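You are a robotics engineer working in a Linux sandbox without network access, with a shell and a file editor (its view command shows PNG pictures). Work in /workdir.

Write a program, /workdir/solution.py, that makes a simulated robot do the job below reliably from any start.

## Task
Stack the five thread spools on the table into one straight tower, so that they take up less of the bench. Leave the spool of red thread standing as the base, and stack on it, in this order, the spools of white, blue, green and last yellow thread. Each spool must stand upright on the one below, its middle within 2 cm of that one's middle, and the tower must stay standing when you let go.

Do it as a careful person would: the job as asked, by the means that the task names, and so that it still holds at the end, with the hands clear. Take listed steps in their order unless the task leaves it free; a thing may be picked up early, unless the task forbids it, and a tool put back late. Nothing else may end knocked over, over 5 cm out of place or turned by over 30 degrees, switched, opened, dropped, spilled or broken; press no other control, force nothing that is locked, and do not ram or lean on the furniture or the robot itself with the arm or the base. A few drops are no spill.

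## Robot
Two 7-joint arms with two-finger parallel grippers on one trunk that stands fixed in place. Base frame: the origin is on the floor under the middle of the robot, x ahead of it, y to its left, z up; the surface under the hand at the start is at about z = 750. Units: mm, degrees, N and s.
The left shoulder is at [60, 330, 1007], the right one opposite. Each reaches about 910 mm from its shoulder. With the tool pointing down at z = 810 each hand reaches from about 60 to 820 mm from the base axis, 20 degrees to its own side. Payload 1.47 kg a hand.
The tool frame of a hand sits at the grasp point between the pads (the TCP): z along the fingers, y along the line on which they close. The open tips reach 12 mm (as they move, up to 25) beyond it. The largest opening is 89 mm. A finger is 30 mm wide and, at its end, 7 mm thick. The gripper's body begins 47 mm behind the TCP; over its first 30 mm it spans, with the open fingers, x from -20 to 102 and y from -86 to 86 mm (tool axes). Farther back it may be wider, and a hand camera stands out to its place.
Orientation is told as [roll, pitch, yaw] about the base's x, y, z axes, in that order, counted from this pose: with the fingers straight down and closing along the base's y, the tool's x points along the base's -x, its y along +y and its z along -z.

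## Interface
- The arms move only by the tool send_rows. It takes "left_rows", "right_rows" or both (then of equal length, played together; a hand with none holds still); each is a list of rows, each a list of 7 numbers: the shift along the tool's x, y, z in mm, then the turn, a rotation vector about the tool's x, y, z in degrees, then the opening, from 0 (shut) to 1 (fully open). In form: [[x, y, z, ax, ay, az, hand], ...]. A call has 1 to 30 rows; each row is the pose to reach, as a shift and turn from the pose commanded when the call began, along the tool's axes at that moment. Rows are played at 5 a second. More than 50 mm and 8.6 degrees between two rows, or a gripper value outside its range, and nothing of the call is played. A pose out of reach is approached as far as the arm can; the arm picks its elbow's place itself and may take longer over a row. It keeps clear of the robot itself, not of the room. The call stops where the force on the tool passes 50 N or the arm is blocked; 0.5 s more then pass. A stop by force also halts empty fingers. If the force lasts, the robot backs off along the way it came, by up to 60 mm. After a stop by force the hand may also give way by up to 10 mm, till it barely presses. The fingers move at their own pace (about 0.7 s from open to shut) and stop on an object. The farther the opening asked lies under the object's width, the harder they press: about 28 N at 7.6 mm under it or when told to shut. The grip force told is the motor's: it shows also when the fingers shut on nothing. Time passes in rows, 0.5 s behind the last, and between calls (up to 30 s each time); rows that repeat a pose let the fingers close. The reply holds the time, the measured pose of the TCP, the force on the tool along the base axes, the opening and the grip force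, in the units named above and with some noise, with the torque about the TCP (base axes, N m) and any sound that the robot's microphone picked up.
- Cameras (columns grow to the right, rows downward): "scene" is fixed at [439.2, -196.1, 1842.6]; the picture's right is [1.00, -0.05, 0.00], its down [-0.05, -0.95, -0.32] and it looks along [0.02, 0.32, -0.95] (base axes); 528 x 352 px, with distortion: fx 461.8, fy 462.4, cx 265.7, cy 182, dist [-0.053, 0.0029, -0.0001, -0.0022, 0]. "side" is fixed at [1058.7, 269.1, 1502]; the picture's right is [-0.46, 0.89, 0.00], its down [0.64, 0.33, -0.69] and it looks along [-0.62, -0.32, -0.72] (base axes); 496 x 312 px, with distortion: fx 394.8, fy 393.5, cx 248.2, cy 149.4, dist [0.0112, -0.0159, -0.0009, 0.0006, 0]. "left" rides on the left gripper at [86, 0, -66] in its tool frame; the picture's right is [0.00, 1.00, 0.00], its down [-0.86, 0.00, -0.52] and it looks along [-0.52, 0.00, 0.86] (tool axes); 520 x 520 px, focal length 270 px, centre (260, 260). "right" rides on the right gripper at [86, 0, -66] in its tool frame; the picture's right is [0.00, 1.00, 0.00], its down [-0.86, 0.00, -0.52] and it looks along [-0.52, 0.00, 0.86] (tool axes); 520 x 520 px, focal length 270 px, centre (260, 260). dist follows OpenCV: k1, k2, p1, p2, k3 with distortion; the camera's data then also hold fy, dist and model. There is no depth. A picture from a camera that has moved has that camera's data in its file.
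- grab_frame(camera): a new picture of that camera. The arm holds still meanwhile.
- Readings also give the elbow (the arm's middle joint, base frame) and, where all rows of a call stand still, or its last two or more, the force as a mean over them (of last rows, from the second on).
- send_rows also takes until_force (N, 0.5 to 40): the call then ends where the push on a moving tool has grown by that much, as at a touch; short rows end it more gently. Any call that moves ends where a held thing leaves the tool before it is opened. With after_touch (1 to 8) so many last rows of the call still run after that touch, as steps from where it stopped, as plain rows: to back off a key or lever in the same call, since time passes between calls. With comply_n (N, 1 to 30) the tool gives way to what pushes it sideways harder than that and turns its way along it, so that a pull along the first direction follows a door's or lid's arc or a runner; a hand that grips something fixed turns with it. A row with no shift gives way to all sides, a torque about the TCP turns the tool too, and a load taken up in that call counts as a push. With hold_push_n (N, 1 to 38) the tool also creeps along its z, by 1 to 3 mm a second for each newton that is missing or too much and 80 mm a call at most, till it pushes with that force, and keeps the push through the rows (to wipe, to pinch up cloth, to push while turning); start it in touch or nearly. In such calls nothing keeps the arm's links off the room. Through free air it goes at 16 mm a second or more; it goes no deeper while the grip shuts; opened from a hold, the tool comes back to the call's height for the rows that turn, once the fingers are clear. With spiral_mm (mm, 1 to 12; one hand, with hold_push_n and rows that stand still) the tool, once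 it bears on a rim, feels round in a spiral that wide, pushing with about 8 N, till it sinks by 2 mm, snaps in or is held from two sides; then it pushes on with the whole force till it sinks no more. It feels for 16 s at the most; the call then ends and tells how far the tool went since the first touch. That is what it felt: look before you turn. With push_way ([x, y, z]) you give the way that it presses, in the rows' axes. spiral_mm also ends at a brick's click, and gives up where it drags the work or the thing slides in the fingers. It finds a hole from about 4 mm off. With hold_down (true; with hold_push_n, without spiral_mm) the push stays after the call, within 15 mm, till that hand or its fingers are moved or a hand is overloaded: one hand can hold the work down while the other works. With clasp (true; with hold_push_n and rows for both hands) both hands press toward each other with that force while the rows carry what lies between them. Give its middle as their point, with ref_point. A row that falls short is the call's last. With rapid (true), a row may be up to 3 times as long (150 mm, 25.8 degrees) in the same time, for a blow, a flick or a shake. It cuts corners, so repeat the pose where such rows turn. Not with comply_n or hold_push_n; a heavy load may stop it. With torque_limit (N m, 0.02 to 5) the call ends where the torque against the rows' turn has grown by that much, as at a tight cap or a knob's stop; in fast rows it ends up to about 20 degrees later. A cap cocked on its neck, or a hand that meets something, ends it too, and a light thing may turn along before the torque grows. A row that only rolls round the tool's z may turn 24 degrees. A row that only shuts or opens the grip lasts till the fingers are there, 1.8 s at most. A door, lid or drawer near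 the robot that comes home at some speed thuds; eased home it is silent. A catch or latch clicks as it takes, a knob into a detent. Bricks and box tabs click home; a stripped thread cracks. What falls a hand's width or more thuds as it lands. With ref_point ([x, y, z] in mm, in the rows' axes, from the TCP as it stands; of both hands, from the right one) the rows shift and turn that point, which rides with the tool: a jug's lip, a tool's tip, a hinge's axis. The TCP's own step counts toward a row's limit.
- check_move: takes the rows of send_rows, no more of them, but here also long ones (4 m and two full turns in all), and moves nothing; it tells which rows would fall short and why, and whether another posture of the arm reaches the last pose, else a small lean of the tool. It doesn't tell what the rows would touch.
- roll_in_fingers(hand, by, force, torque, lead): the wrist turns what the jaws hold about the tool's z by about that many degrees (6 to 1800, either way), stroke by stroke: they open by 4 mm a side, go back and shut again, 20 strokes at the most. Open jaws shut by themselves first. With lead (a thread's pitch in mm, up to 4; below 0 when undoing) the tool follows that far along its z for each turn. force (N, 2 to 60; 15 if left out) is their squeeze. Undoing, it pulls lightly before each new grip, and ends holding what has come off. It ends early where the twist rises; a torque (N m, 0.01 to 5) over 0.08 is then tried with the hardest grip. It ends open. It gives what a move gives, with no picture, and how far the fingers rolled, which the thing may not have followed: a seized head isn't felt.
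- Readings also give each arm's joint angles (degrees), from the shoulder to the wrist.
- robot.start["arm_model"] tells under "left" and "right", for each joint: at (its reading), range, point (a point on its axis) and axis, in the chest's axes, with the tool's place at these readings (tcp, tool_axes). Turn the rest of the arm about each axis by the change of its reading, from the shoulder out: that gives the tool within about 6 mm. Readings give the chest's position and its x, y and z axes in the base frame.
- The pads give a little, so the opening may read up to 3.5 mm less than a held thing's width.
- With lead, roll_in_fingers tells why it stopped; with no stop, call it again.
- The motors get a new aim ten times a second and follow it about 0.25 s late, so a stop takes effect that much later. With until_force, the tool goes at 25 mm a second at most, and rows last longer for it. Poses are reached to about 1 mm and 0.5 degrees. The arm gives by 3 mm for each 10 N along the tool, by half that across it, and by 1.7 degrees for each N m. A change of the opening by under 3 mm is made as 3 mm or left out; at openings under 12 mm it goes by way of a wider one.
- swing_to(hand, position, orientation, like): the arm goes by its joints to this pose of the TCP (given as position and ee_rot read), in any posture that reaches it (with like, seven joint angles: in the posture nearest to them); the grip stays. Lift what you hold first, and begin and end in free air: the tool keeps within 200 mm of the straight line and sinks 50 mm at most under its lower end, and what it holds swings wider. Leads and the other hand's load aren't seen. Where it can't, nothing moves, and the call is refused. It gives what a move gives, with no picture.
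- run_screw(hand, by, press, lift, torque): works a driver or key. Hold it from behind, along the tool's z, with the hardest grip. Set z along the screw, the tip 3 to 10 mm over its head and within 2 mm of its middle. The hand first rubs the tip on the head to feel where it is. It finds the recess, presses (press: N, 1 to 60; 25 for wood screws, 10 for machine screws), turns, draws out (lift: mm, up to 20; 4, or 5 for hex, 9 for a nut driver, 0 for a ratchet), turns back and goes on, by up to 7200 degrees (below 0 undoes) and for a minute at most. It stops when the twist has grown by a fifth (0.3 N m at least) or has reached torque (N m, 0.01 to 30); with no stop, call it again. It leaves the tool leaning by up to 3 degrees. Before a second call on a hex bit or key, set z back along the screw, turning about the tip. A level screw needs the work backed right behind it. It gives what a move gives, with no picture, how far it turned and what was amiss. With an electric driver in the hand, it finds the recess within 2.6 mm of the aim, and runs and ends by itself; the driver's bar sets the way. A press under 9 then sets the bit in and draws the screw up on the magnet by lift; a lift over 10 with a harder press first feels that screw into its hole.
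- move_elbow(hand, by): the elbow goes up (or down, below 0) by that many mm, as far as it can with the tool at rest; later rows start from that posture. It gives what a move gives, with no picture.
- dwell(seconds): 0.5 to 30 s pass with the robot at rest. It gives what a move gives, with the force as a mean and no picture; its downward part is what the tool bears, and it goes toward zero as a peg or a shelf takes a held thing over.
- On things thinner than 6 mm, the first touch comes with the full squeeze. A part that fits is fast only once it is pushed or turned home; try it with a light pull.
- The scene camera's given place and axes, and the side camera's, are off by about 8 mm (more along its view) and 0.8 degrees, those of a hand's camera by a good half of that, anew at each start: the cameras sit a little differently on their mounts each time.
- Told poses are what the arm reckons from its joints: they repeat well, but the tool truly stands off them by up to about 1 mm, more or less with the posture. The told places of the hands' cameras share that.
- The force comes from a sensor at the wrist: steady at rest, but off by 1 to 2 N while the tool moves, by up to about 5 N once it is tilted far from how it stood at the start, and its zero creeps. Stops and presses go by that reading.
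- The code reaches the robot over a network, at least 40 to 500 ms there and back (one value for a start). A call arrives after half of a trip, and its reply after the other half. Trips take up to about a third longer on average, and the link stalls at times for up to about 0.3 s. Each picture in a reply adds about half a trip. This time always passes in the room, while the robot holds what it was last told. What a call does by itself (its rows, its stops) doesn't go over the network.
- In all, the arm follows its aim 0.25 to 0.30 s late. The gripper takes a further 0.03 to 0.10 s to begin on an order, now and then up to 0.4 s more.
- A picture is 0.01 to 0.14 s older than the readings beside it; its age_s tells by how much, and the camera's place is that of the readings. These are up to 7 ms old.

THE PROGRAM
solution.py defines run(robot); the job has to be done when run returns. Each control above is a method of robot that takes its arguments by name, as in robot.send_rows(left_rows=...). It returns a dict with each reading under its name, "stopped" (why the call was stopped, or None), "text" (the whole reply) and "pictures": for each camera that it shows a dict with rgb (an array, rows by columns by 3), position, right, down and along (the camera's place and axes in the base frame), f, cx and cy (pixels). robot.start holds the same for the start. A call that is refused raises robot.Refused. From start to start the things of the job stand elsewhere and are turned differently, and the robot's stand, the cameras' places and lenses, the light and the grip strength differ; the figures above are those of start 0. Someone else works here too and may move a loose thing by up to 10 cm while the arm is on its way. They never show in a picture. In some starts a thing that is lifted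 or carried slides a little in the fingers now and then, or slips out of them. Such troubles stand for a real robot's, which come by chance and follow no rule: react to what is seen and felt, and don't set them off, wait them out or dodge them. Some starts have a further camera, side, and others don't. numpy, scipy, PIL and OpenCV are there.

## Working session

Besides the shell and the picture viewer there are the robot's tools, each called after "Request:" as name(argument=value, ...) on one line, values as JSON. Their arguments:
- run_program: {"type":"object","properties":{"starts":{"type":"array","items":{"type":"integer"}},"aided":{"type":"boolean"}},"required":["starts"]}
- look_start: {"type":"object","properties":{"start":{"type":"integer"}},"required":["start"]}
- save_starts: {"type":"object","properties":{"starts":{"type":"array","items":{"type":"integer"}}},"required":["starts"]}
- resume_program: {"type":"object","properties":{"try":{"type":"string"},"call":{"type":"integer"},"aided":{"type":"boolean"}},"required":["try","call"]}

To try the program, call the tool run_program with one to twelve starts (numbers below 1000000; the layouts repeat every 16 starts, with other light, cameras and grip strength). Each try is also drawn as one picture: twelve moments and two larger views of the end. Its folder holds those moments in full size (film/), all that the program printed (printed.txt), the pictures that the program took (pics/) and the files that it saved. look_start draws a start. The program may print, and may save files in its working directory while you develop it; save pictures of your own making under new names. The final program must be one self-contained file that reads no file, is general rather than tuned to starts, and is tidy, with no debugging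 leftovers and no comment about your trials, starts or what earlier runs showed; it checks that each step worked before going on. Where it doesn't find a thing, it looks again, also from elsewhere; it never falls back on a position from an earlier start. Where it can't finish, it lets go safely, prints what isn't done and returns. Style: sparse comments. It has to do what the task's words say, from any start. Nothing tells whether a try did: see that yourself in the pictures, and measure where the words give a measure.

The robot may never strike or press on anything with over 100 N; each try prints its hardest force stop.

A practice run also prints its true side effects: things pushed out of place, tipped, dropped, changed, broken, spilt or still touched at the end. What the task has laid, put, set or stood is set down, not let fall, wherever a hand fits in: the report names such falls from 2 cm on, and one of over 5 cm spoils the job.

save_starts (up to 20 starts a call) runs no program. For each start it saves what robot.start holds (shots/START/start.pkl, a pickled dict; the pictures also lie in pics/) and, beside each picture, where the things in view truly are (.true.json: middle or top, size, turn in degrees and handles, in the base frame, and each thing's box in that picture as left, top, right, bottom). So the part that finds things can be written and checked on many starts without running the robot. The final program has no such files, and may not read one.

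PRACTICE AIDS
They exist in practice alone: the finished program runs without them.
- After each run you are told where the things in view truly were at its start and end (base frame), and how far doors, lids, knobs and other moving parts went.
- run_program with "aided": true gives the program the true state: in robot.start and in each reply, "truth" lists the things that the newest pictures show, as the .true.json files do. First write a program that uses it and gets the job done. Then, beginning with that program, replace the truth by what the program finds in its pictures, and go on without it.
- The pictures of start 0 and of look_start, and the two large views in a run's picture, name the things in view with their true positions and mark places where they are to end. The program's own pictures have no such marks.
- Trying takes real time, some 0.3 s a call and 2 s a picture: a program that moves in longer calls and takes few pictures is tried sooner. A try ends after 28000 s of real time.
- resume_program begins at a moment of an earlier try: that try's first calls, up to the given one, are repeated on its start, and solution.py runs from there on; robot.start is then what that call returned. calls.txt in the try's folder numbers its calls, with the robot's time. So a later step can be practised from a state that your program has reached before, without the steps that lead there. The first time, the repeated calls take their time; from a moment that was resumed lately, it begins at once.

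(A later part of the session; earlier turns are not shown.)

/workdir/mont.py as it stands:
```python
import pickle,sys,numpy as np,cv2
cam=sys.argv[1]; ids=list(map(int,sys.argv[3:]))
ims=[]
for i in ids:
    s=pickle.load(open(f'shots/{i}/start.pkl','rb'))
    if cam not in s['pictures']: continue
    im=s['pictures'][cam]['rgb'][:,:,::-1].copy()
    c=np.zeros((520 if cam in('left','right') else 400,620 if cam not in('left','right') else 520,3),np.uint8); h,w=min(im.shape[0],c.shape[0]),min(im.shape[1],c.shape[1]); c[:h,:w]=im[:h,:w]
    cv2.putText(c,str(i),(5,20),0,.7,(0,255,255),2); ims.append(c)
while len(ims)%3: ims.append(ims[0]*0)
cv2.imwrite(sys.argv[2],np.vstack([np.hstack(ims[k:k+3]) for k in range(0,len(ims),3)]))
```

View /workdir/pics/m_scene.png

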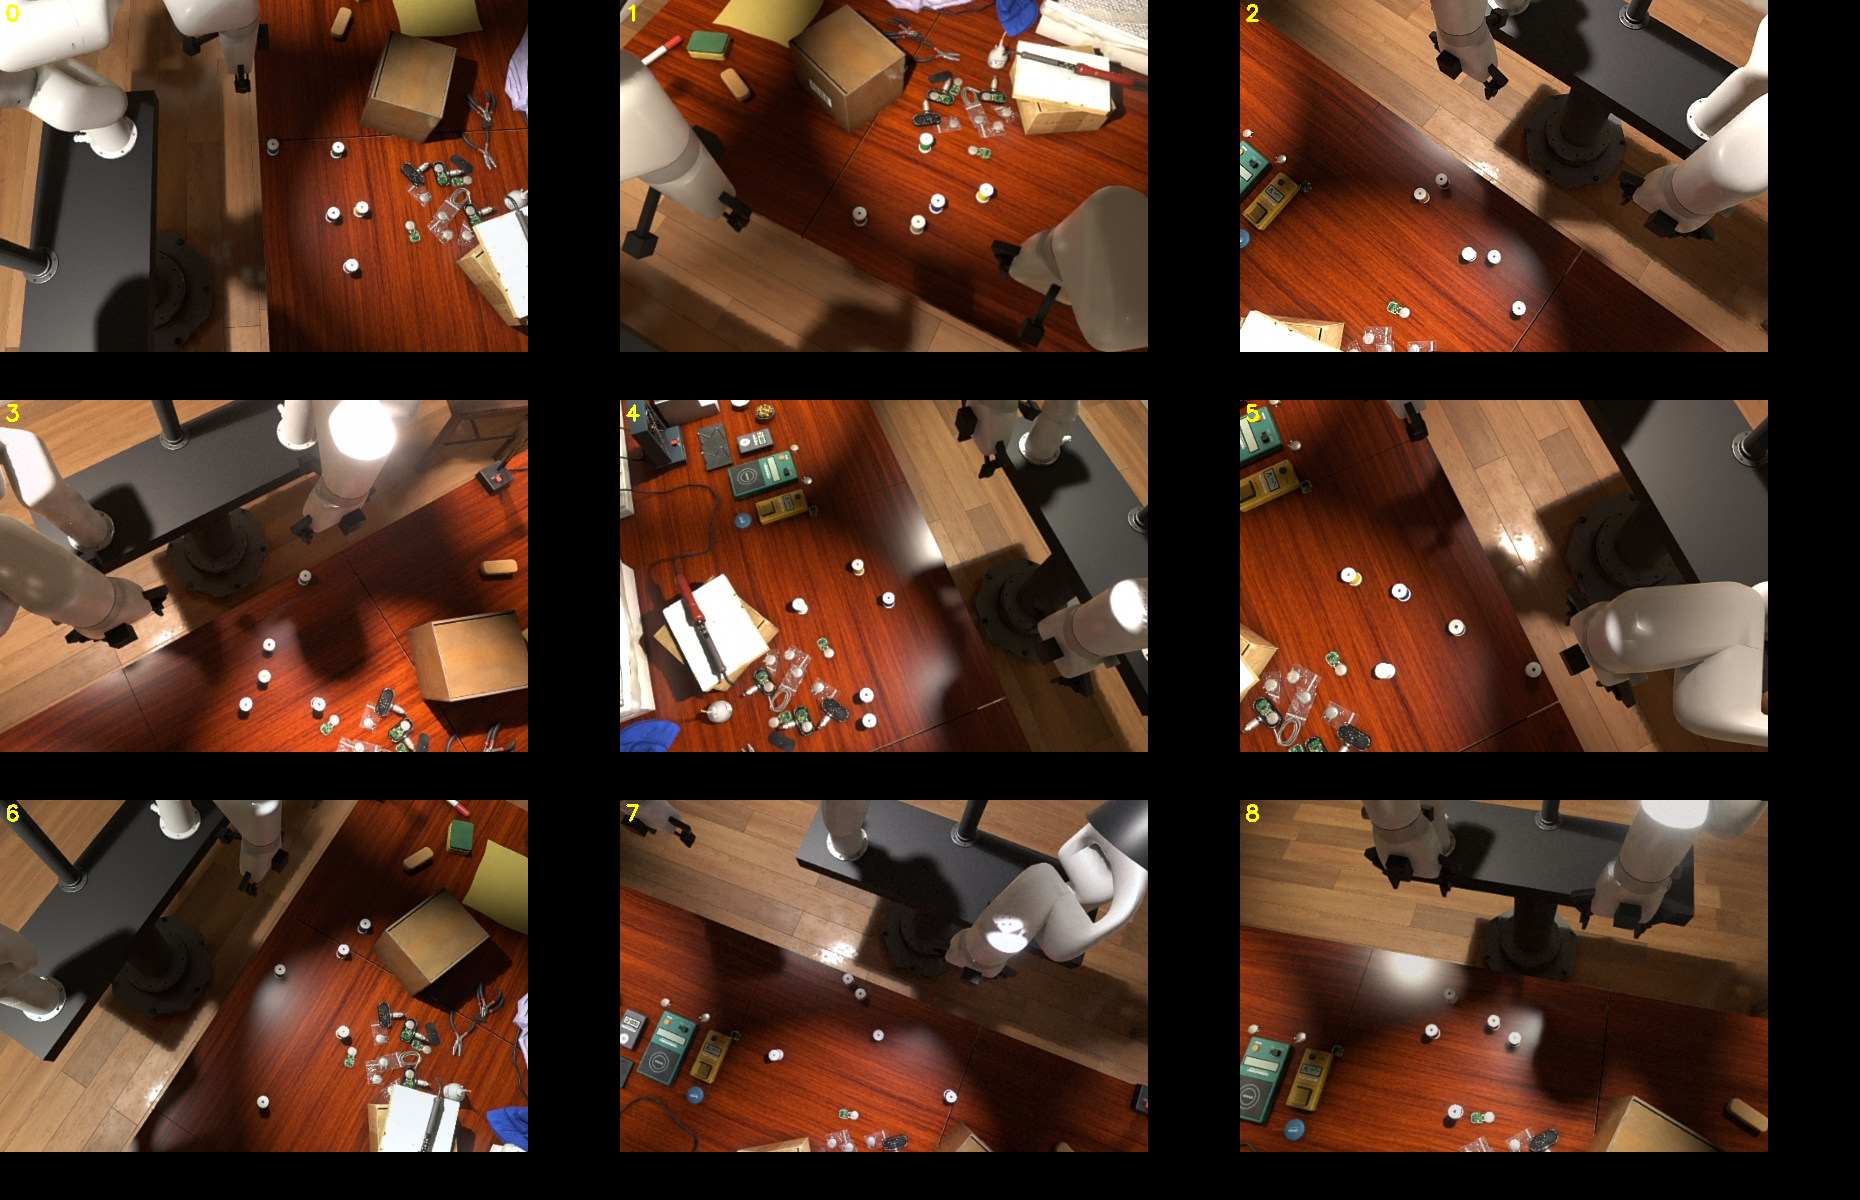

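View /workdir/pics/m_left.png

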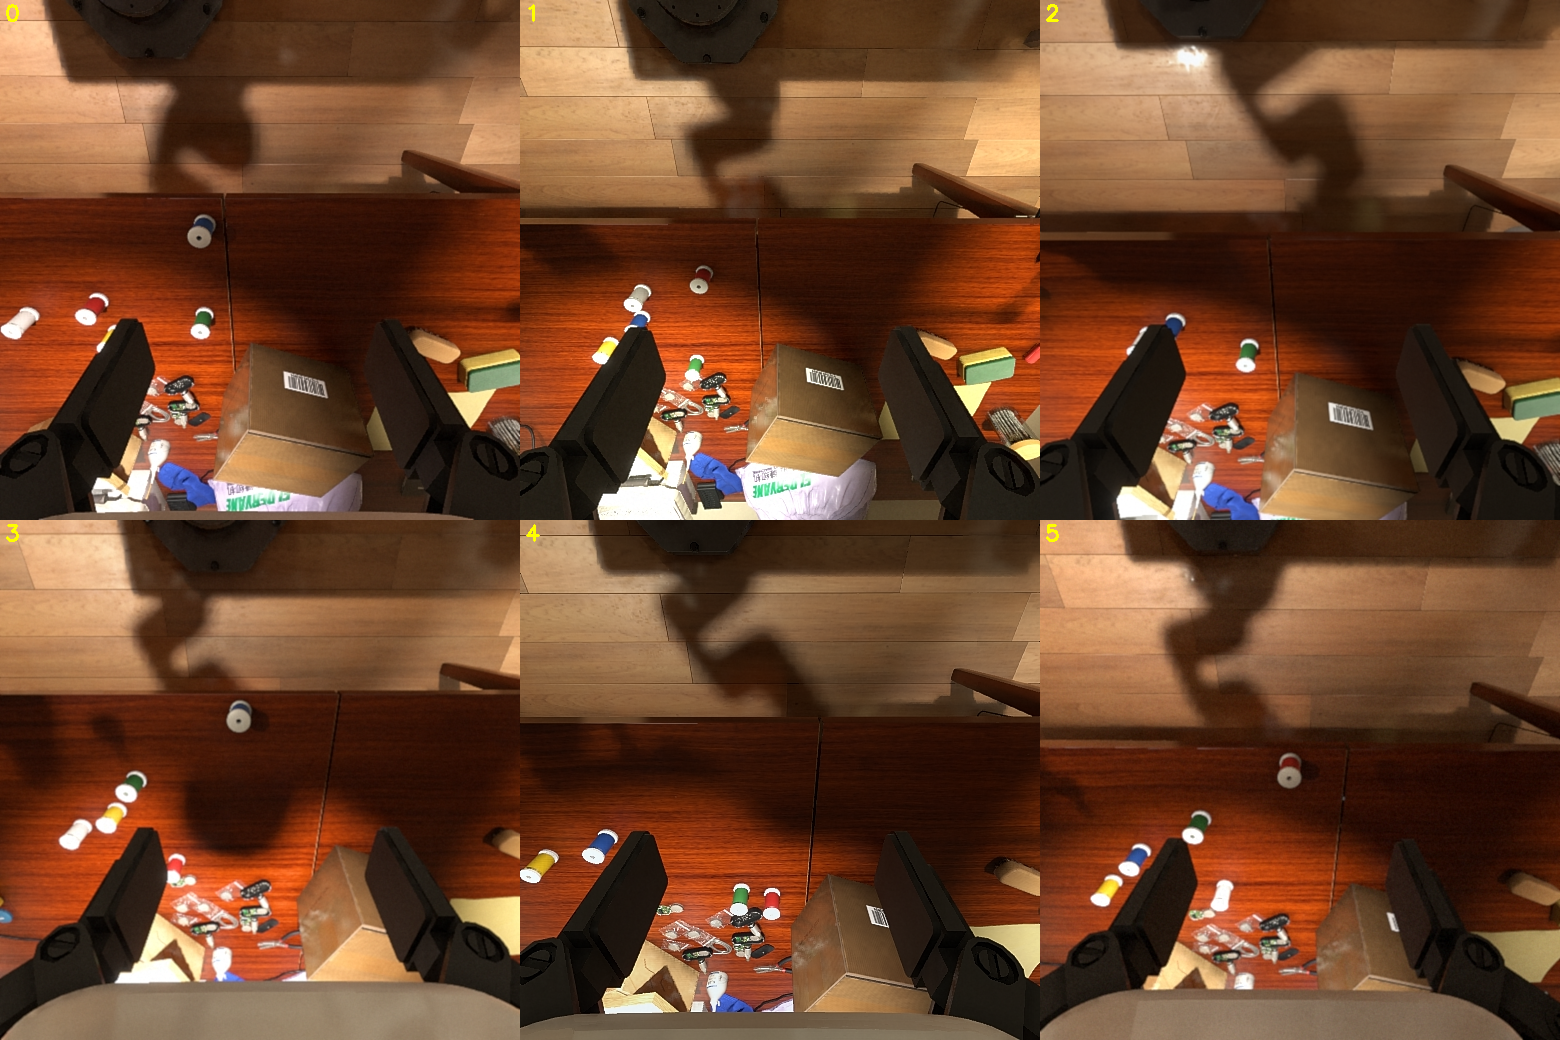

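```bash
cd /workdir; python3 mont.py scene pics/m_scene2.png 9 10 11 12 13 14 15; python3 mont.py side pics/m_side.png 0 1 2 3 4 5 6 7 8; python3 - <<'E'
import pickle,cv2,numpy as np
ims=[]
for i,(x,y) in [(0,(200,232)),(0,(92,308)),(0,(20,322)),(4,(80,327)),(4,(20,345)),(3,(237,196))]:
    s=pickle.load(open(f'shots/{i}/start.pkl','rb'))
    im=s['pictures']['left']['rgb'][:,:,::-1]
    x=max(x,30)
    ims.append(cv2.resize(im[y-30:y+30,x-30:x+30],None,fx=6,fy=6,interpolation=cv2.INTER_CUBIC))
cv2.imwrite('pics/z.png',np.vstack([np.hstack(ims[:3]),np.hstack(ims[3:])]))
for i in range(16):
    s=pickle.load(open(f'shots/{i}/start.pkl','rb'))
    for h in ('left','right'):
        p=s['pictures'][h]
        print(i,h,(p['position']-s[h+'_position']).round(1),p['along'],p['right'],p['f'],p['cx'],p['cy'],p['rgb'].shape,[k for k in p if k in('dist','fy')], s[h+'_joint angles'])
E
```

```text
0 left [-87.   -0.1  66.2] [ 5.171e-01  7.000e-04 -8.559e-01] [-7.e-04  1.e+00  4.e-04] 269.6 260.0 260.0 (520, 520, 3) [] [-53.8, -34.6, 41.4, 129.9, 22.6, 78.4, 157.4]
0 right [-86.4  -0.4  66.1] [ 0.5158  0.0011 -0.8567] [-1.5e-03  1.0e+00  4.0e-04] 269.6 260.0 260.0 (520, 520, 3) [] [4.5, 10.4, -37.3, 104.7, 6.8, 67.1, 145.0]
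1 left [-85.4   0.   66.1] [ 5.169e-01 -7.000e-04 -8.560e-01] [0.0015 1.     0.    ] 269.6 260.0 260.0 (520, 520, 3) [] [52.4, -25.8, -27.3, 120.2, -11.6, 83.2, -151.1]
1 right [-86.1   0.2  66.1] [ 0.5171 -0.0009 -0.8559] [-4.0e-04  1.0e+00 -1.3e-03] 269.6 260.0 260.0 (520, 520, 3) [] [-64.3, 30.2, 89.5, 107.8, -31.6, 74.5, -145.6]
2 left [-87.6   0.4  66. ] [ 5.176e-01 -5.000e-04 -8.557e-01] [-0.e+00  1.e+00 -6.e-04] 269.6 260.0 260.0 (520, 520, 3) [] [77.2, -27.6, -59.7, 122.9, -24.7, 73.4, -151.9]
2 right [-86.6   0.1  65.9] [ 5.162e-01 -5.000e-04 -8.565e-01] [ 3.e-04  1.e+00 -4.e-04] 269.6 260.0 260.0 (520, 520, 3) [] [70.6, -12.1, -40.8, 122.3, -8.6, 67.2, -146.2]
3 left [-86.   -0.6  66.1] [ 0.5171  0.0012 -0.856 ] [-1.0e-04  1.0e+00  1.4e-03] 269.6 260.0 260.0 (520, 520, 3) [] [43.6, -10.4, -15.4, 116.1, -2.8, 74.0, -150.9]
3 right [-86.4   0.4  65.9] [ 0.5176  0.0014 -0.8556] [-5.0e-04  1.0e+00  1.3e-03] 269.6 260.0 260.0 (520, 520, 3) [] [90.5, -45.6, -55.6, 118.7, -36.1, 91.1, -135.8]
4 left [-87.    0.1  65.9] [ 5.181e-01  5.000e-04 -8.554e-01] [-8.e-04  1.e+00  2.e-04] 269.6 260.0 260.0 (520, 520, 3) [] [80.2, -24.1, -58.9, 123.8, -21.7, 70.5, -148.8]
4 right [-86.9   0.   65.8] [ 5.194e-01 -4.000e-04 -8.545e-01] [1.7e-03 1.0e+00 5.0e-04] 269.6 260.0 260.0 (520, 520, 3) [] [85.2, -23.6, -50.4, 115.5, -18.3, 80.5, -139.5]
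5 left [-85.6  -0.2  65.7] [ 5.184e-01  8.000e-04 -8.551e-01] [-2.2e-03  1.0e+00 -3.0e-04] 269.6 260.0 260.0 (520, 520, 3) [] [94.5, -25.9, -69.5, 117.8, -25.2, 73.4, -145.3]
5 right [-86.    0.2  66.1] [ 0.5166  0.0033 -0.8562] [-0.0014  1.      0.0031] 269.6 260.0 260.0 (520, 520, 3) [] [-59.1, 37.7, 88.3, 99.4, -38.0, 81.5, -144.7]
6 left [-86.4   1.4  66.1] [ 0.5182 -0.0012 -0.8553] [ 2.1e-03  1.0e+00 -1.0e-04] 269.6 260.0 260.0 (520, 520, 3) [] [34.9, -12.2, -14.6, 124.6, -3.3, 67.2, -158.3]
6 right [-86.6   0.2  65.8] [ 0.5177  0.001  -0.8556] [-0.      1.      0.0012] 269.6 260.0 260.0 (520, 520, 3) [] [-24.7, 7.5, -13.7, 94.6, 1.8, 78.1, 141.4]
7 left [-85.1   0.5  66.2] [ 5.176e-01 -2.000e-04 -8.556e-01] [-2.e-04  1.e+00 -4.e-04] 269.6 260.0 260.0 (520, 520, 3) [] [43.6, -16.8, -6.6, 117.4, -1.9, 79.3, -142.4]
7 right [-86.3   0.4  65.9] [ 5.172e-01  5.000e-04 -8.558e-01] [-1.5e-03  1.0e+00 -3.0e-04] 269.6 260.0 260.0 (520, 520, 3) [] [-56.9, -15.3, 7.2, 121.4, 2.0, 73.8, 129.4]
8 left [-85.6   0.4  66.2] [ 5.166e-01 -4.000e-04 -8.563e-01] [0.0025 1.     0.0011] 269.6 260.0 260.0 (520, 520, 3) [] [40.0, -13.6, -13.7, 115.9, -3.3, 77.4, -152.7]
8 right [-86.3   0.3  65.8] [ 5.177e-01 -8.000e-04 -8.556e-01] [0.0033 1.     0.0012] 269.6 260.0 260.0 (520, 520, 3) [] [80.1, -32.5, -46.6, 121.0, -23.2, 83.2, -138.7]
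9 left [-85.9  -1.   65.9] [ 0.5187 -0.0009 -0.8549] [ 7.e-04  1.e+00 -6.e-04] 269.6 260.0 260.0 (520, 520, 3) [] [110.4, -49.1, -82.8, 104.1, -48.8, 86.0, -144.3]
9 right [-85.9   0.   65.9] [ 0.5184 -0.0015 -0.8551] [ 5.0e-04  1.0e+00 -1.5e-03] 269.6 260.0 260.0 (520, 520, 3) [] [-27.1, 7.7, -14.5, 90.7, 1.9, 81.8, 138.2]
10 left [-86.7  -1.   66. ] [ 5.181e-01 -3.000e-04 -8.553e-01] [ 5.e-04  1.e+00 -1.e-04] 269.6 260.0 260.0 (520, 520, 3) [] [60.7, -20.9, -47.7, 128.8, -16.8, 66.5, -158.3]
10 right [-86.3  -0.4  65.6] [ 0.5191 -0.0009 -0.8547] [-0.0025  1.     -0.0026] 269.6 260.0 260.0 (520, 520, 3) [] [56.9, -10.3, -27.4, 118.3, -5.2, 70.9, -148.6]
11 left [-87.4  -0.1  66.1] [ 5.179e-01 -7.000e-04 -8.555e-01] [-3.e-04  1.e+00 -1.e-03] 269.6 260.0 260.0 (520, 520, 3) [] [126.2, -38.4, -93.9, 100.8, -39.1, 79.0, -140.0]
11 right [-86.4  -0.3  65.6] [ 0.5171 -0.     -0.8559] [3.e-04 1.e+00 1.e-04] 269.6 260.0 260.0 (520, 520, 3) [] [48.5, -18.1, -11.2, 117.7, -3.5, 80.1, -141.5]
12 left [-86.2   0.6  66. ] [ 5.186e-01 -1.000e-04 -8.550e-01] [3.e-04 1.e+00 1.e-04] 269.6 260.0 260.0 (520, 520, 3) [] [81.3, -48.0, -45.1, 125.6, -31.8, 92.0, -133.9]
12 right [-86.8   0.6  65.7] [ 0.519  -0.0017 -0.8548] [ 2.1e-03  1.0e+00 -7.0e-04] 269.6 260.0 260.0 (520, 520, 3) [] [-28.3, 8.5, -9.0, 105.2, 1.5, 66.3, 142.2]
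13 left [-86.2  -1.3  66.2] [ 0.5166 -0.0012 -0.8561] [ 4.0e-04  1.0e+00 -1.1e-03] 269.6 260.0 260.0 (520, 520, 3) [] [113.2, -48.4, -81.3, 99.6, -47.6, 90.1, -143.8]
13 right [-86.5  -0.1  65.8] [ 0.5184 -0.0026 -0.8551] [ 0.0029  1.     -0.0012] 269.6 260.0 260.0 (520, 520, 3) [] [83.0, -22.0, -52.1, 125.0, -18.4, 69.9, -140.4]
14 left [-86.3  -1.   66.2] [ 0.5171 -0.0009 -0.8559] [ 1.5e-03  1.0e+00 -1.0e-04] 269.6 260.0 260.0 (520, 520, 3) [] [40.4, -10.5, -12.8, 117.5, -2.4, 72.8, -151.5]
14 right [-86.3  -0.4  65.9] [ 5.178e-01 -7.000e-04 -8.556e-01] [ 0.0013  1.     -0.    ] 269.6 260.0 260.0 (520, 520, 3) [] [55.6, -10.8, -26.0, 113.9, -4.9, 75.9, -148.8]
15 left [-87.1  -0.2  66.6] [ 0.517  -0.002  -0.8561] [ 1.0e-04  1.0e+00 -2.3e-03] 269.6 260.0 260.0 (520, 520, 3) [] [27.5, -4.5, 2.8, 114.2, 0.3, 70.3, -149.8]
15 right [-86.4  -0.3  65.7] [ 0.5183 -0.0012 -0.8552] [ 1.3e-03  1.0e+00 -6.0e-04] 269.6 260.0 260.0 (520, 520, 3) [] [76.0, -39.9, -42.6, 122.2, -25.7, 89.3, -138.9]
```

View /workdir/pics/m_scene2.png

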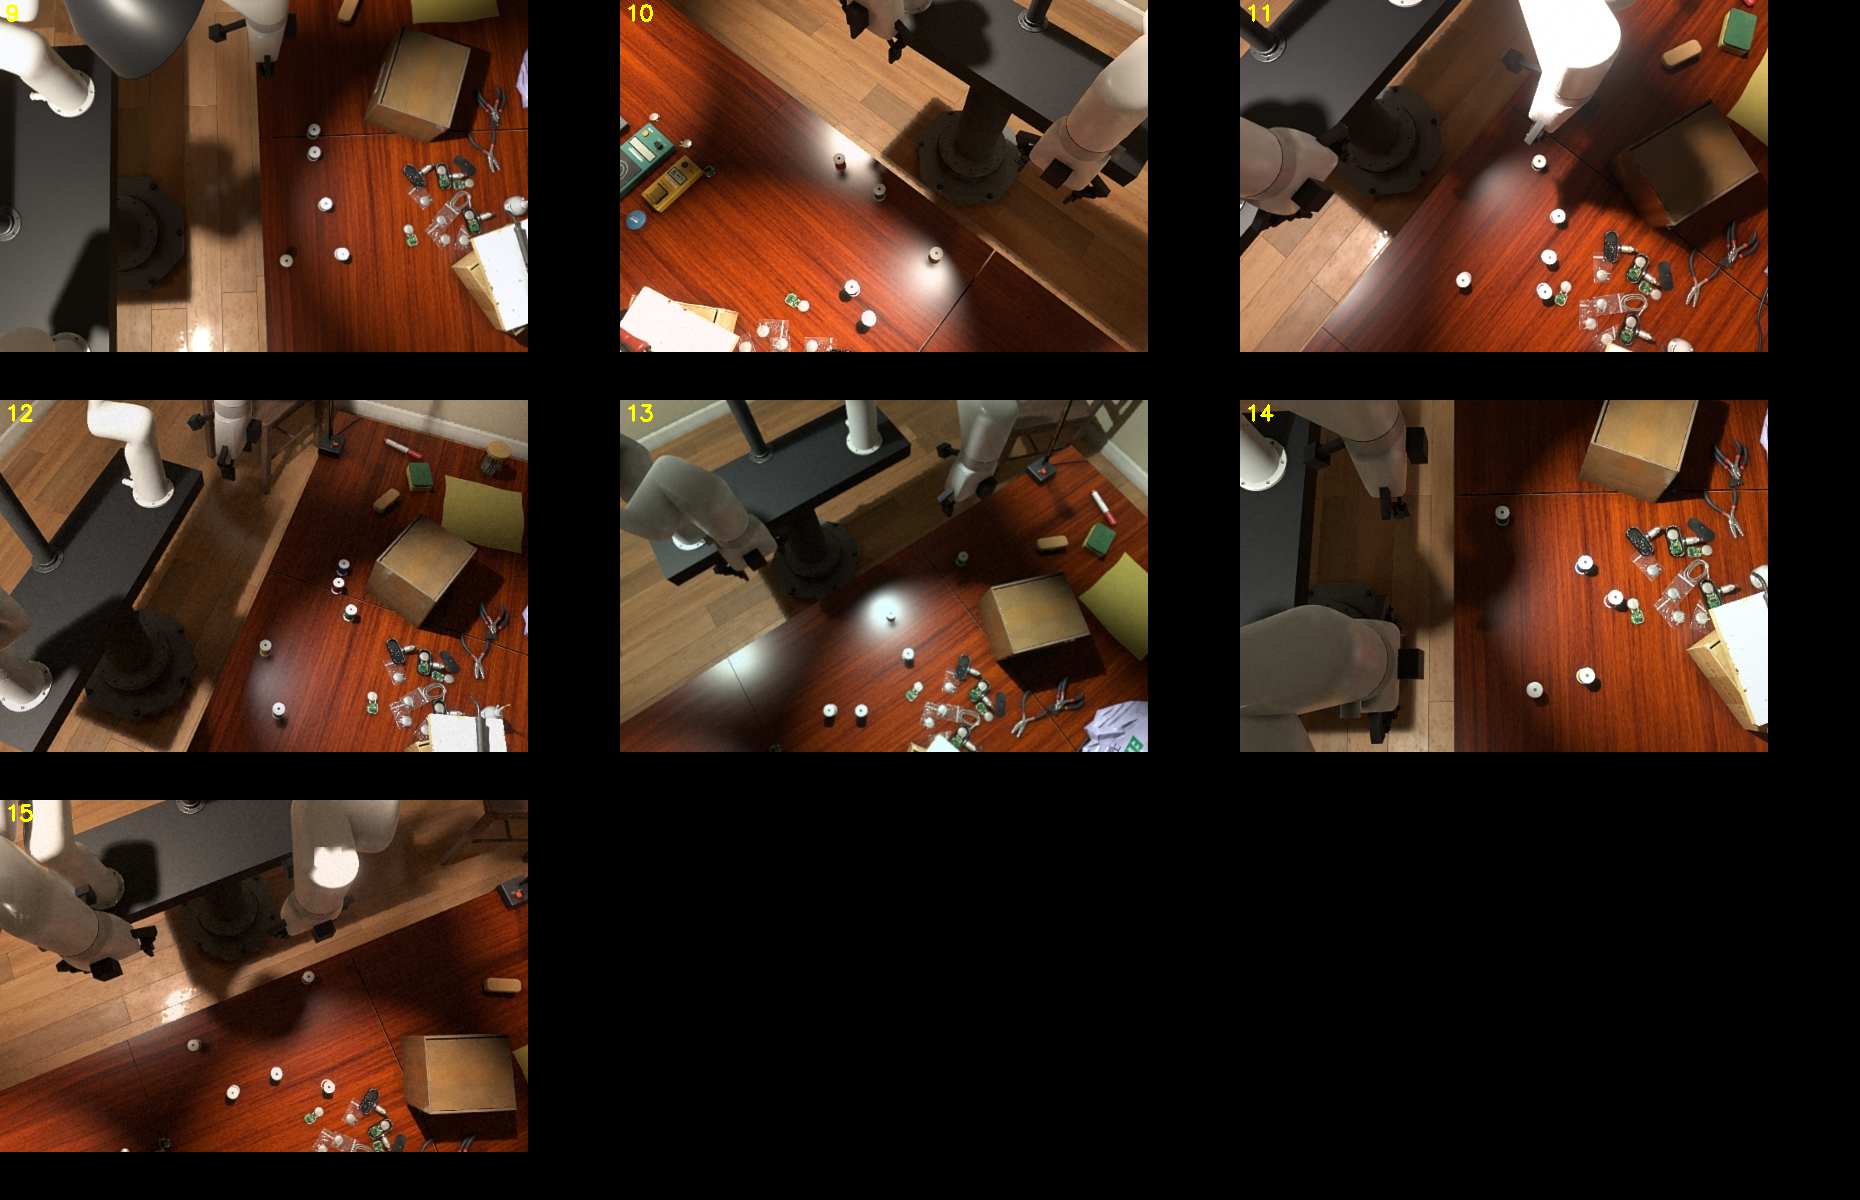

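View /workdir/pics/m_side.png

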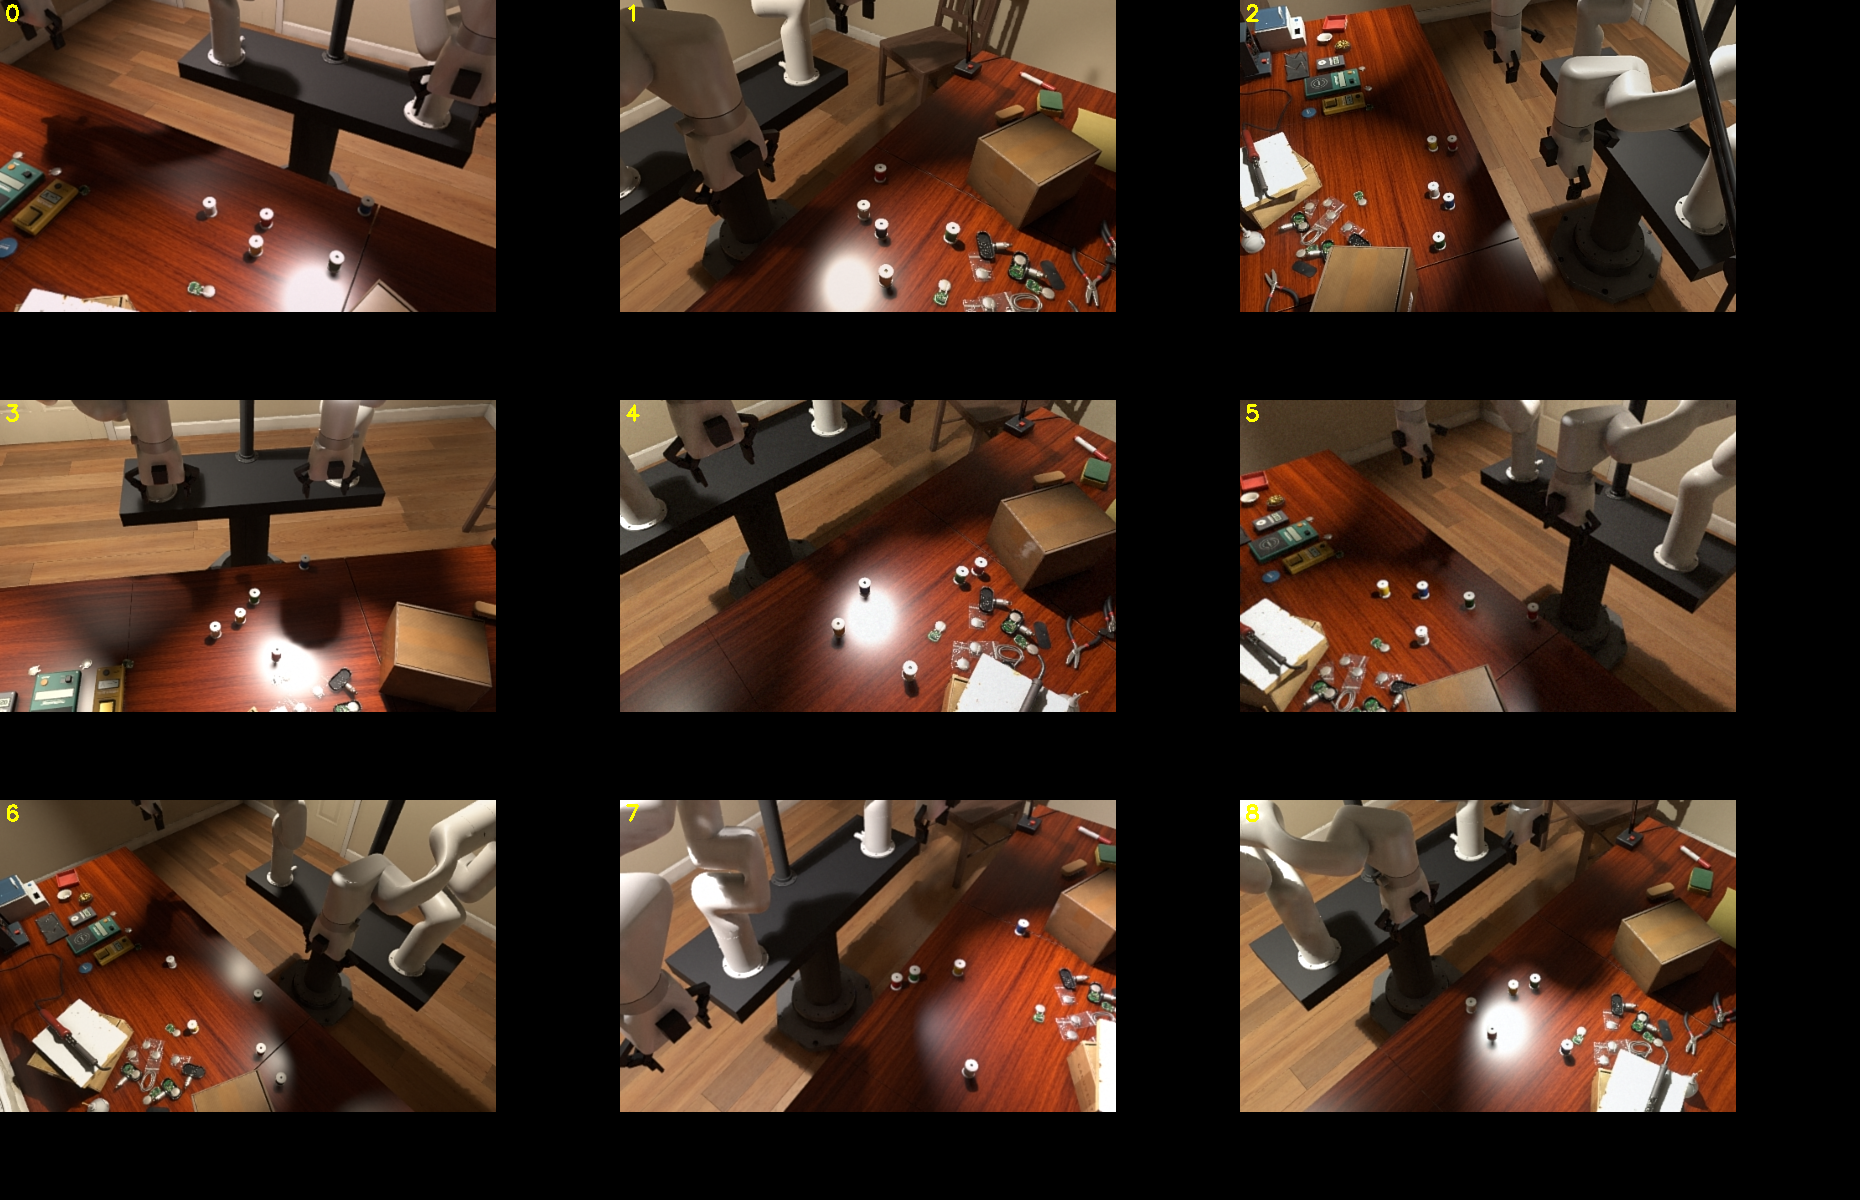

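View /workdir/pics/z.png

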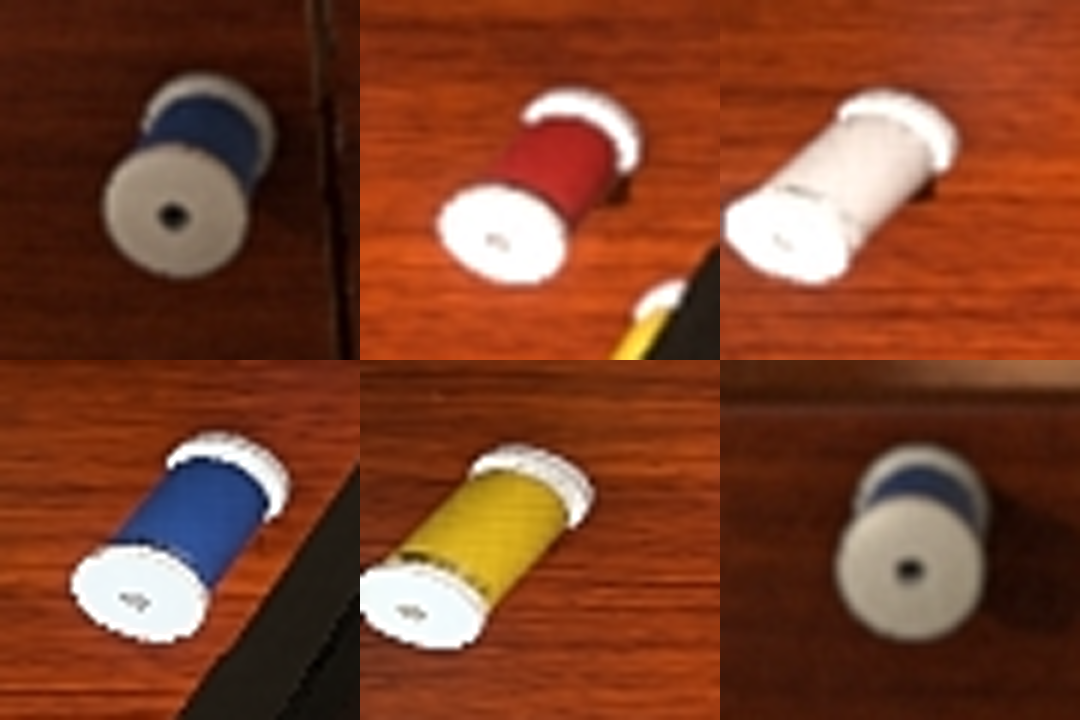

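```bash
cd /workdir; cat > solution.py <<'E'
import numpy as np, pickle, time
from scipy.spatial.transform import Rotation as Rot
R0=np.diag([-1.,1,-1])
def orient(head,tilt):
    return Rot.from_euler('z',head,degrees=True).as_matrix()@Rot.from_euler('y',-tilt,degrees=True).as_matrix()@np.diag([1.,-1,-1])
def run(robot):
    st=dict(robot.start)
    def pose(h):
        return np.array(st[h+'_position']),Rot.from_euler('xyz',st[h+'_ee_rot'],degrees=True).as_matrix()@R0
    def upd(r,tag=''):
        st.update(r); print('##',tag,list(r.get('pictures',{})),[k for k in r if k not in robot.start]); print(r['text']); return r
    def rows(h,p,R,g,step=40,ang=8):
        p0,Ra=pose(h); d=Ra.T@(np.array(p)-p0); v=Rot.from_matrix(Ra.T@R).as_rotvec(degrees=True)
        n=int(max(1,np.ceil(np.linalg.norm(d)/step),np.ceil(np.linalg.norm(v)/ang)))
        return [[*(d*k/n),*(v*k/n),g] for k in range(1,n+1)]
    def go(h,p,R,g,**k):
        return upd(robot.send_rows(**{h+'_rows':rows(h,p,R,g,k.pop('step',40))},**k),'go')
    print([m for m in dir(robot) if not m.startswith('_')])
    sp=[np.array(t['centre']) for t in st['truth'] if 'spool' in t['name']]
    print(st['truth'])
    for h,s in (('left',1),('right',-1)):
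        R=orient(0,30)
        e=Rot.from_matrix(R@R0.T).as_euler('xyz',degrees=True)
        try:
            upd(robot.swing_to(hand=h,position=[520,s*200,1020],orientation=list(e),like=[0,-10,0,90,0,70,0]),'swing')
        except robot.Refused as x: print('refused',x)
        r=robot.grab_frame(camera=h); upd(r,'grab')
    r=robot.check_move(right_rows=rows('right',[880,-84,783],orient(17,30),.5)); print(r)
    r=robot.check_move(right_rows=rows('right',[880,-84,783],orient(17,45),.5)); print(r)
    h='right'
    go(h,[800,-104,900],orient(17,45),.55)
    upd(robot.grab_frame(camera=h))
    go(h,[880,-84,830],orient(17,45),.55)
    upd(robot.grab_frame(camera=h))
    go(h,[880,-84,783],orient(17,45),.55,step=10)
    upd(robot.grab_frame(camera=h))
    upd(robot.send_rows(right_rows=[[0,0,0,0,0,0,0]]))
    upd(robot.grab_frame(camera=h))
    go(h,[870,-84,830],orient(17,45),0,step=10)
    upd(robot.grab_frame(camera=h))
    go(h,[700,70,850],orient(30,45),0)
    upd(robot.grab_frame(camera=h))
    go(h,[700,70,790],orient(30,45),0)
    go(h,[700,70,778],orient(30,45),0,step=1,until_force=2)
    upd(robot.dwell(seconds=.5))
    upd(robot.send_rows(right_rows=[[0,0,0,0,0,0,.55]]))
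    go(h,[680,60,860],orient(30,45),.55,step=15)
    upd(robot.grab_frame(camera=h))
    print(st['truth'])
E
```

```text
(no output)
```

Request:
run_program(starts=[4], aided=true)

```text
start 4: the program ran to its end; ended at 34 s after 24 calls; force stops 0; side effects: none; picture: runs/002_start4/film.png
truly, at the start (base frame, mm): thread spool middle [880.0, -84.0, 771.0], turned -89.0 degrees; thread spool middle [808.0, 226.0, 771.0], turned 75.0 degrees; thread spool middle [670.0, -23.0, 771.0], turned -179.0 degrees; thread spool middle [796.0, 172.0, 771.0], turned -144.0 degrees; thread spool middle [712.0, -133.0, 771.0], turned 139.0 degrees; spares box lid middle [870.0, 376.0, 898.0], turned to -0.0 degrees (shut 0.0, open 150.0)
truly, at the end (base frame, mm): thread spool middle [699.0, 71.0, 771.0], turned -77.0 degrees; thread spool middle [808.0, 226.0, 771.0], turned 75.0 degrees; thread spool middle [670.0, -23.0, 771.0], turned -179.0 degrees; thread spool middle [796.0, 172.0, 771.0], turned -144.0 degrees; thread spool middle [712.0, -133.0, 771.0], turned 139.0 degrees; old coin cell middle [850.0, 44.0, 753.0], turned -77.0 degrees; sensor board middle [856.0, 19.0, 753.0], turned -77.0 degrees; zip bag flap middle [876.0, 144.0, 752.0], turned to -0.0 degrees (shut 0.0, open 120.0); zip bag middle [887.0, 130.0, 753.0], turned -90.0 degrees; new coin cell middle [899.0, 115.0, 753.0], turned 28.0 degrees; empty sensor housing middle [890.0, 187.0, 763.0], turned -55.0 degrees; zip bag flap middle [916.0, 43.0, 752.0], turned to -0.0 degrees (shut 0.0, open 120.0); zip bag middle [925.0, 29.0, 753.0], turned -90.0 degrees; new coin cell middle [934.0, 63.0, 755.0], turned -66.0 degrees; valve nut middle [902.0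, 191.0, 764.0], turned to 0.0 degrees (shut 0.0, open 720.0); new coin cell middle [938.0, 16.0, 753.0], turned -132.0 degrees
truly, parts that move: spares box lid turns from 0 (shut) to 150 (open) degrees: -0 at the start, -0 to -0 on the way, -0 at the end; zip bag flap turns from 0 (shut) to 120 (open) degrees: -0 at the start, -0 to -0 on the way, -0 at the end; tester button slides from 0 (shut) to 2 (open) mm: -0 at the start, -0 to -0 on the way, -0 at the end; parcel box lid turns from 0 (shut) to 150 (open) degrees: -0 at the start, -0 to -0 on the way, -0 at the end; zip bag flap turns from 0 (shut) to 120 (open) degrees: -0 at the start, -0 to -0 on the way, -0 at the end; zip bag flap turns from 0 (shut) to 120 (open) degrees: -0 at the start, -0 to -0 on the way, -0 at the end; zip bag flap turns from 0 (shut) to 120 (open) degrees: -0 at the start, -0 to -0 on the way, -0 at the end; valve nut turns from 0 (shut) to 720 (open) degrees: 0 at the start, 0 to 0 on the way, 0 at the end
], [0.0, 1.0, 0.0], [0.0, 0.0, 1.0]]
##  ['right'] ['taken']
taken
[{'name': 'thread spool', 'centre': [699.0, 71.0, 771.0], 'size': [28.0, 28.0, 43.0], 'yaw': -77.0, 'tilt': 0, 'foot_top_z': [750.0, 793.0]}, {'name': 'thread spool', 'centre': [808.0, 226.0, 771.0], 'size': [28.0, 28.0, 43.0], 'yaw': 75.0, 'tilt': 0, 'foot_top_z': [750.0, 793.0]}, {'name': 'thread spool', 'centre': [670.0, -23.0, 771.0], 'size': [28.0, 28.0, 43.0], 'yaw': -179.0, 'tilt': 0, 'foot_top_z': [750.0, 793.0]}, {'name': 'thread spool', 'centre': [796.0, 172.0, 771.0], 'size': [28.0, 28.0, 43.0], 'yaw': -144.0, 'tilt': 0, 'foot_top_z': [750.0, 793.0]}, {'name': 'thread spool', 'centre': [712.0, -133.0, 771.0], 'size': [28.0, 28.0, 43.0], 'yaw': 139.0, 'tilt': 0, 'foot_top_z': [750.0, 793.0]}, {'name':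 'old coin cell', 'centre': [850.0, 44.0, 753.0], 'size': [29.0, 24.0, 5.0], 'yaw': -77.0, 'tilt': 0, 'foot_top_z': [750.0, 755.0]}, {'name': 'sensor board', 'centre': [856.0, 19.0, 753.0], 'size': [27.0, 24.0, 6.0], 'yaw': -77.0, 'tilt': 0, 'foot_top_z': [750.0, 756.0]}, {'name': 'zip bag flap', 'centre': [876.0, 144.0, 752.0], 'handles': [[868.0, 155.0, 751.0]], 'moves': 'turns', 'axis': [0.79, 0.62, 0.0], 'pivot': [889.0, 128.0, 756.0], 'now': -0.0, 'shut_open': [0.0, 120.0]}, {'name': 'zip bag', 'centre': [887.0, 130.0, 753.0], 'size': [76.0, 72.0, 7.0], 'yaw': -90.0, 'tilt': 0, 'foot_top_z': [750.0, 757.0]}, {'name': 'new coin cell', 'centre': [899.0, 115.0, 753.0], 'size': [29.0, 24.0, 5.0], 'yaw': 28.0, 'tilt': 0, 'foot_top_z': [750.0, 756.0]}, {'name': 'empty sensor housing', 'centre': [890.0, 187.0, 763.0], 'size': [68.0, 69.0, 26.0], 'yaw': -55.0, 'tilt': 4, 'foot_top_z': [747.0, 778.0]}, {'name': 'zip bag flap', 'centre': [916.0, 43.0, 752.0], 'handles': [[907.0, 54.0, 751.0]], 'moves': 'turns', 'axis': [0.8, 0.6, 0.0], 'pivot': [927.0, 28.0, 756.0], 'now': -0.0, 'shut_open': [0.0, 120.0]}, {'name': 'zip bag', 'centre': [925.0, 29.0, 753.0], 'size': [75.0, 70.0, 7.0], 'yaw': -90.0, 'tilt': 0, 'foot_top_z': [750.0, 757.0]}, {'name': 'new coin cell', 'centre': [934.0, 63.0, 755.0], 'size': [29.0, 24.0, 5.0], 'yaw': -66.0, 'tilt': 3, 'foot_top_z': [752.0, 759.0]}, {'name': 'valve nut', 'centre': [902.0, 191.0, 764.0], 'moves': 'turns', 'axis': [-0.81, -0.51, -0.28], 'pivot': [889.0, 183.0, 759.0], 'now': 0.0, 'shut_open': [0.0, 720.0]}, {'name': 'new coin cell', 'centre': [938.0, 16.0, 753.0], 'size': [29.0, 24.0, 5.0], 'yaw': -132.0, 'tilt': 0, 'foot_top_z': [750.0, 756.0]}]
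```

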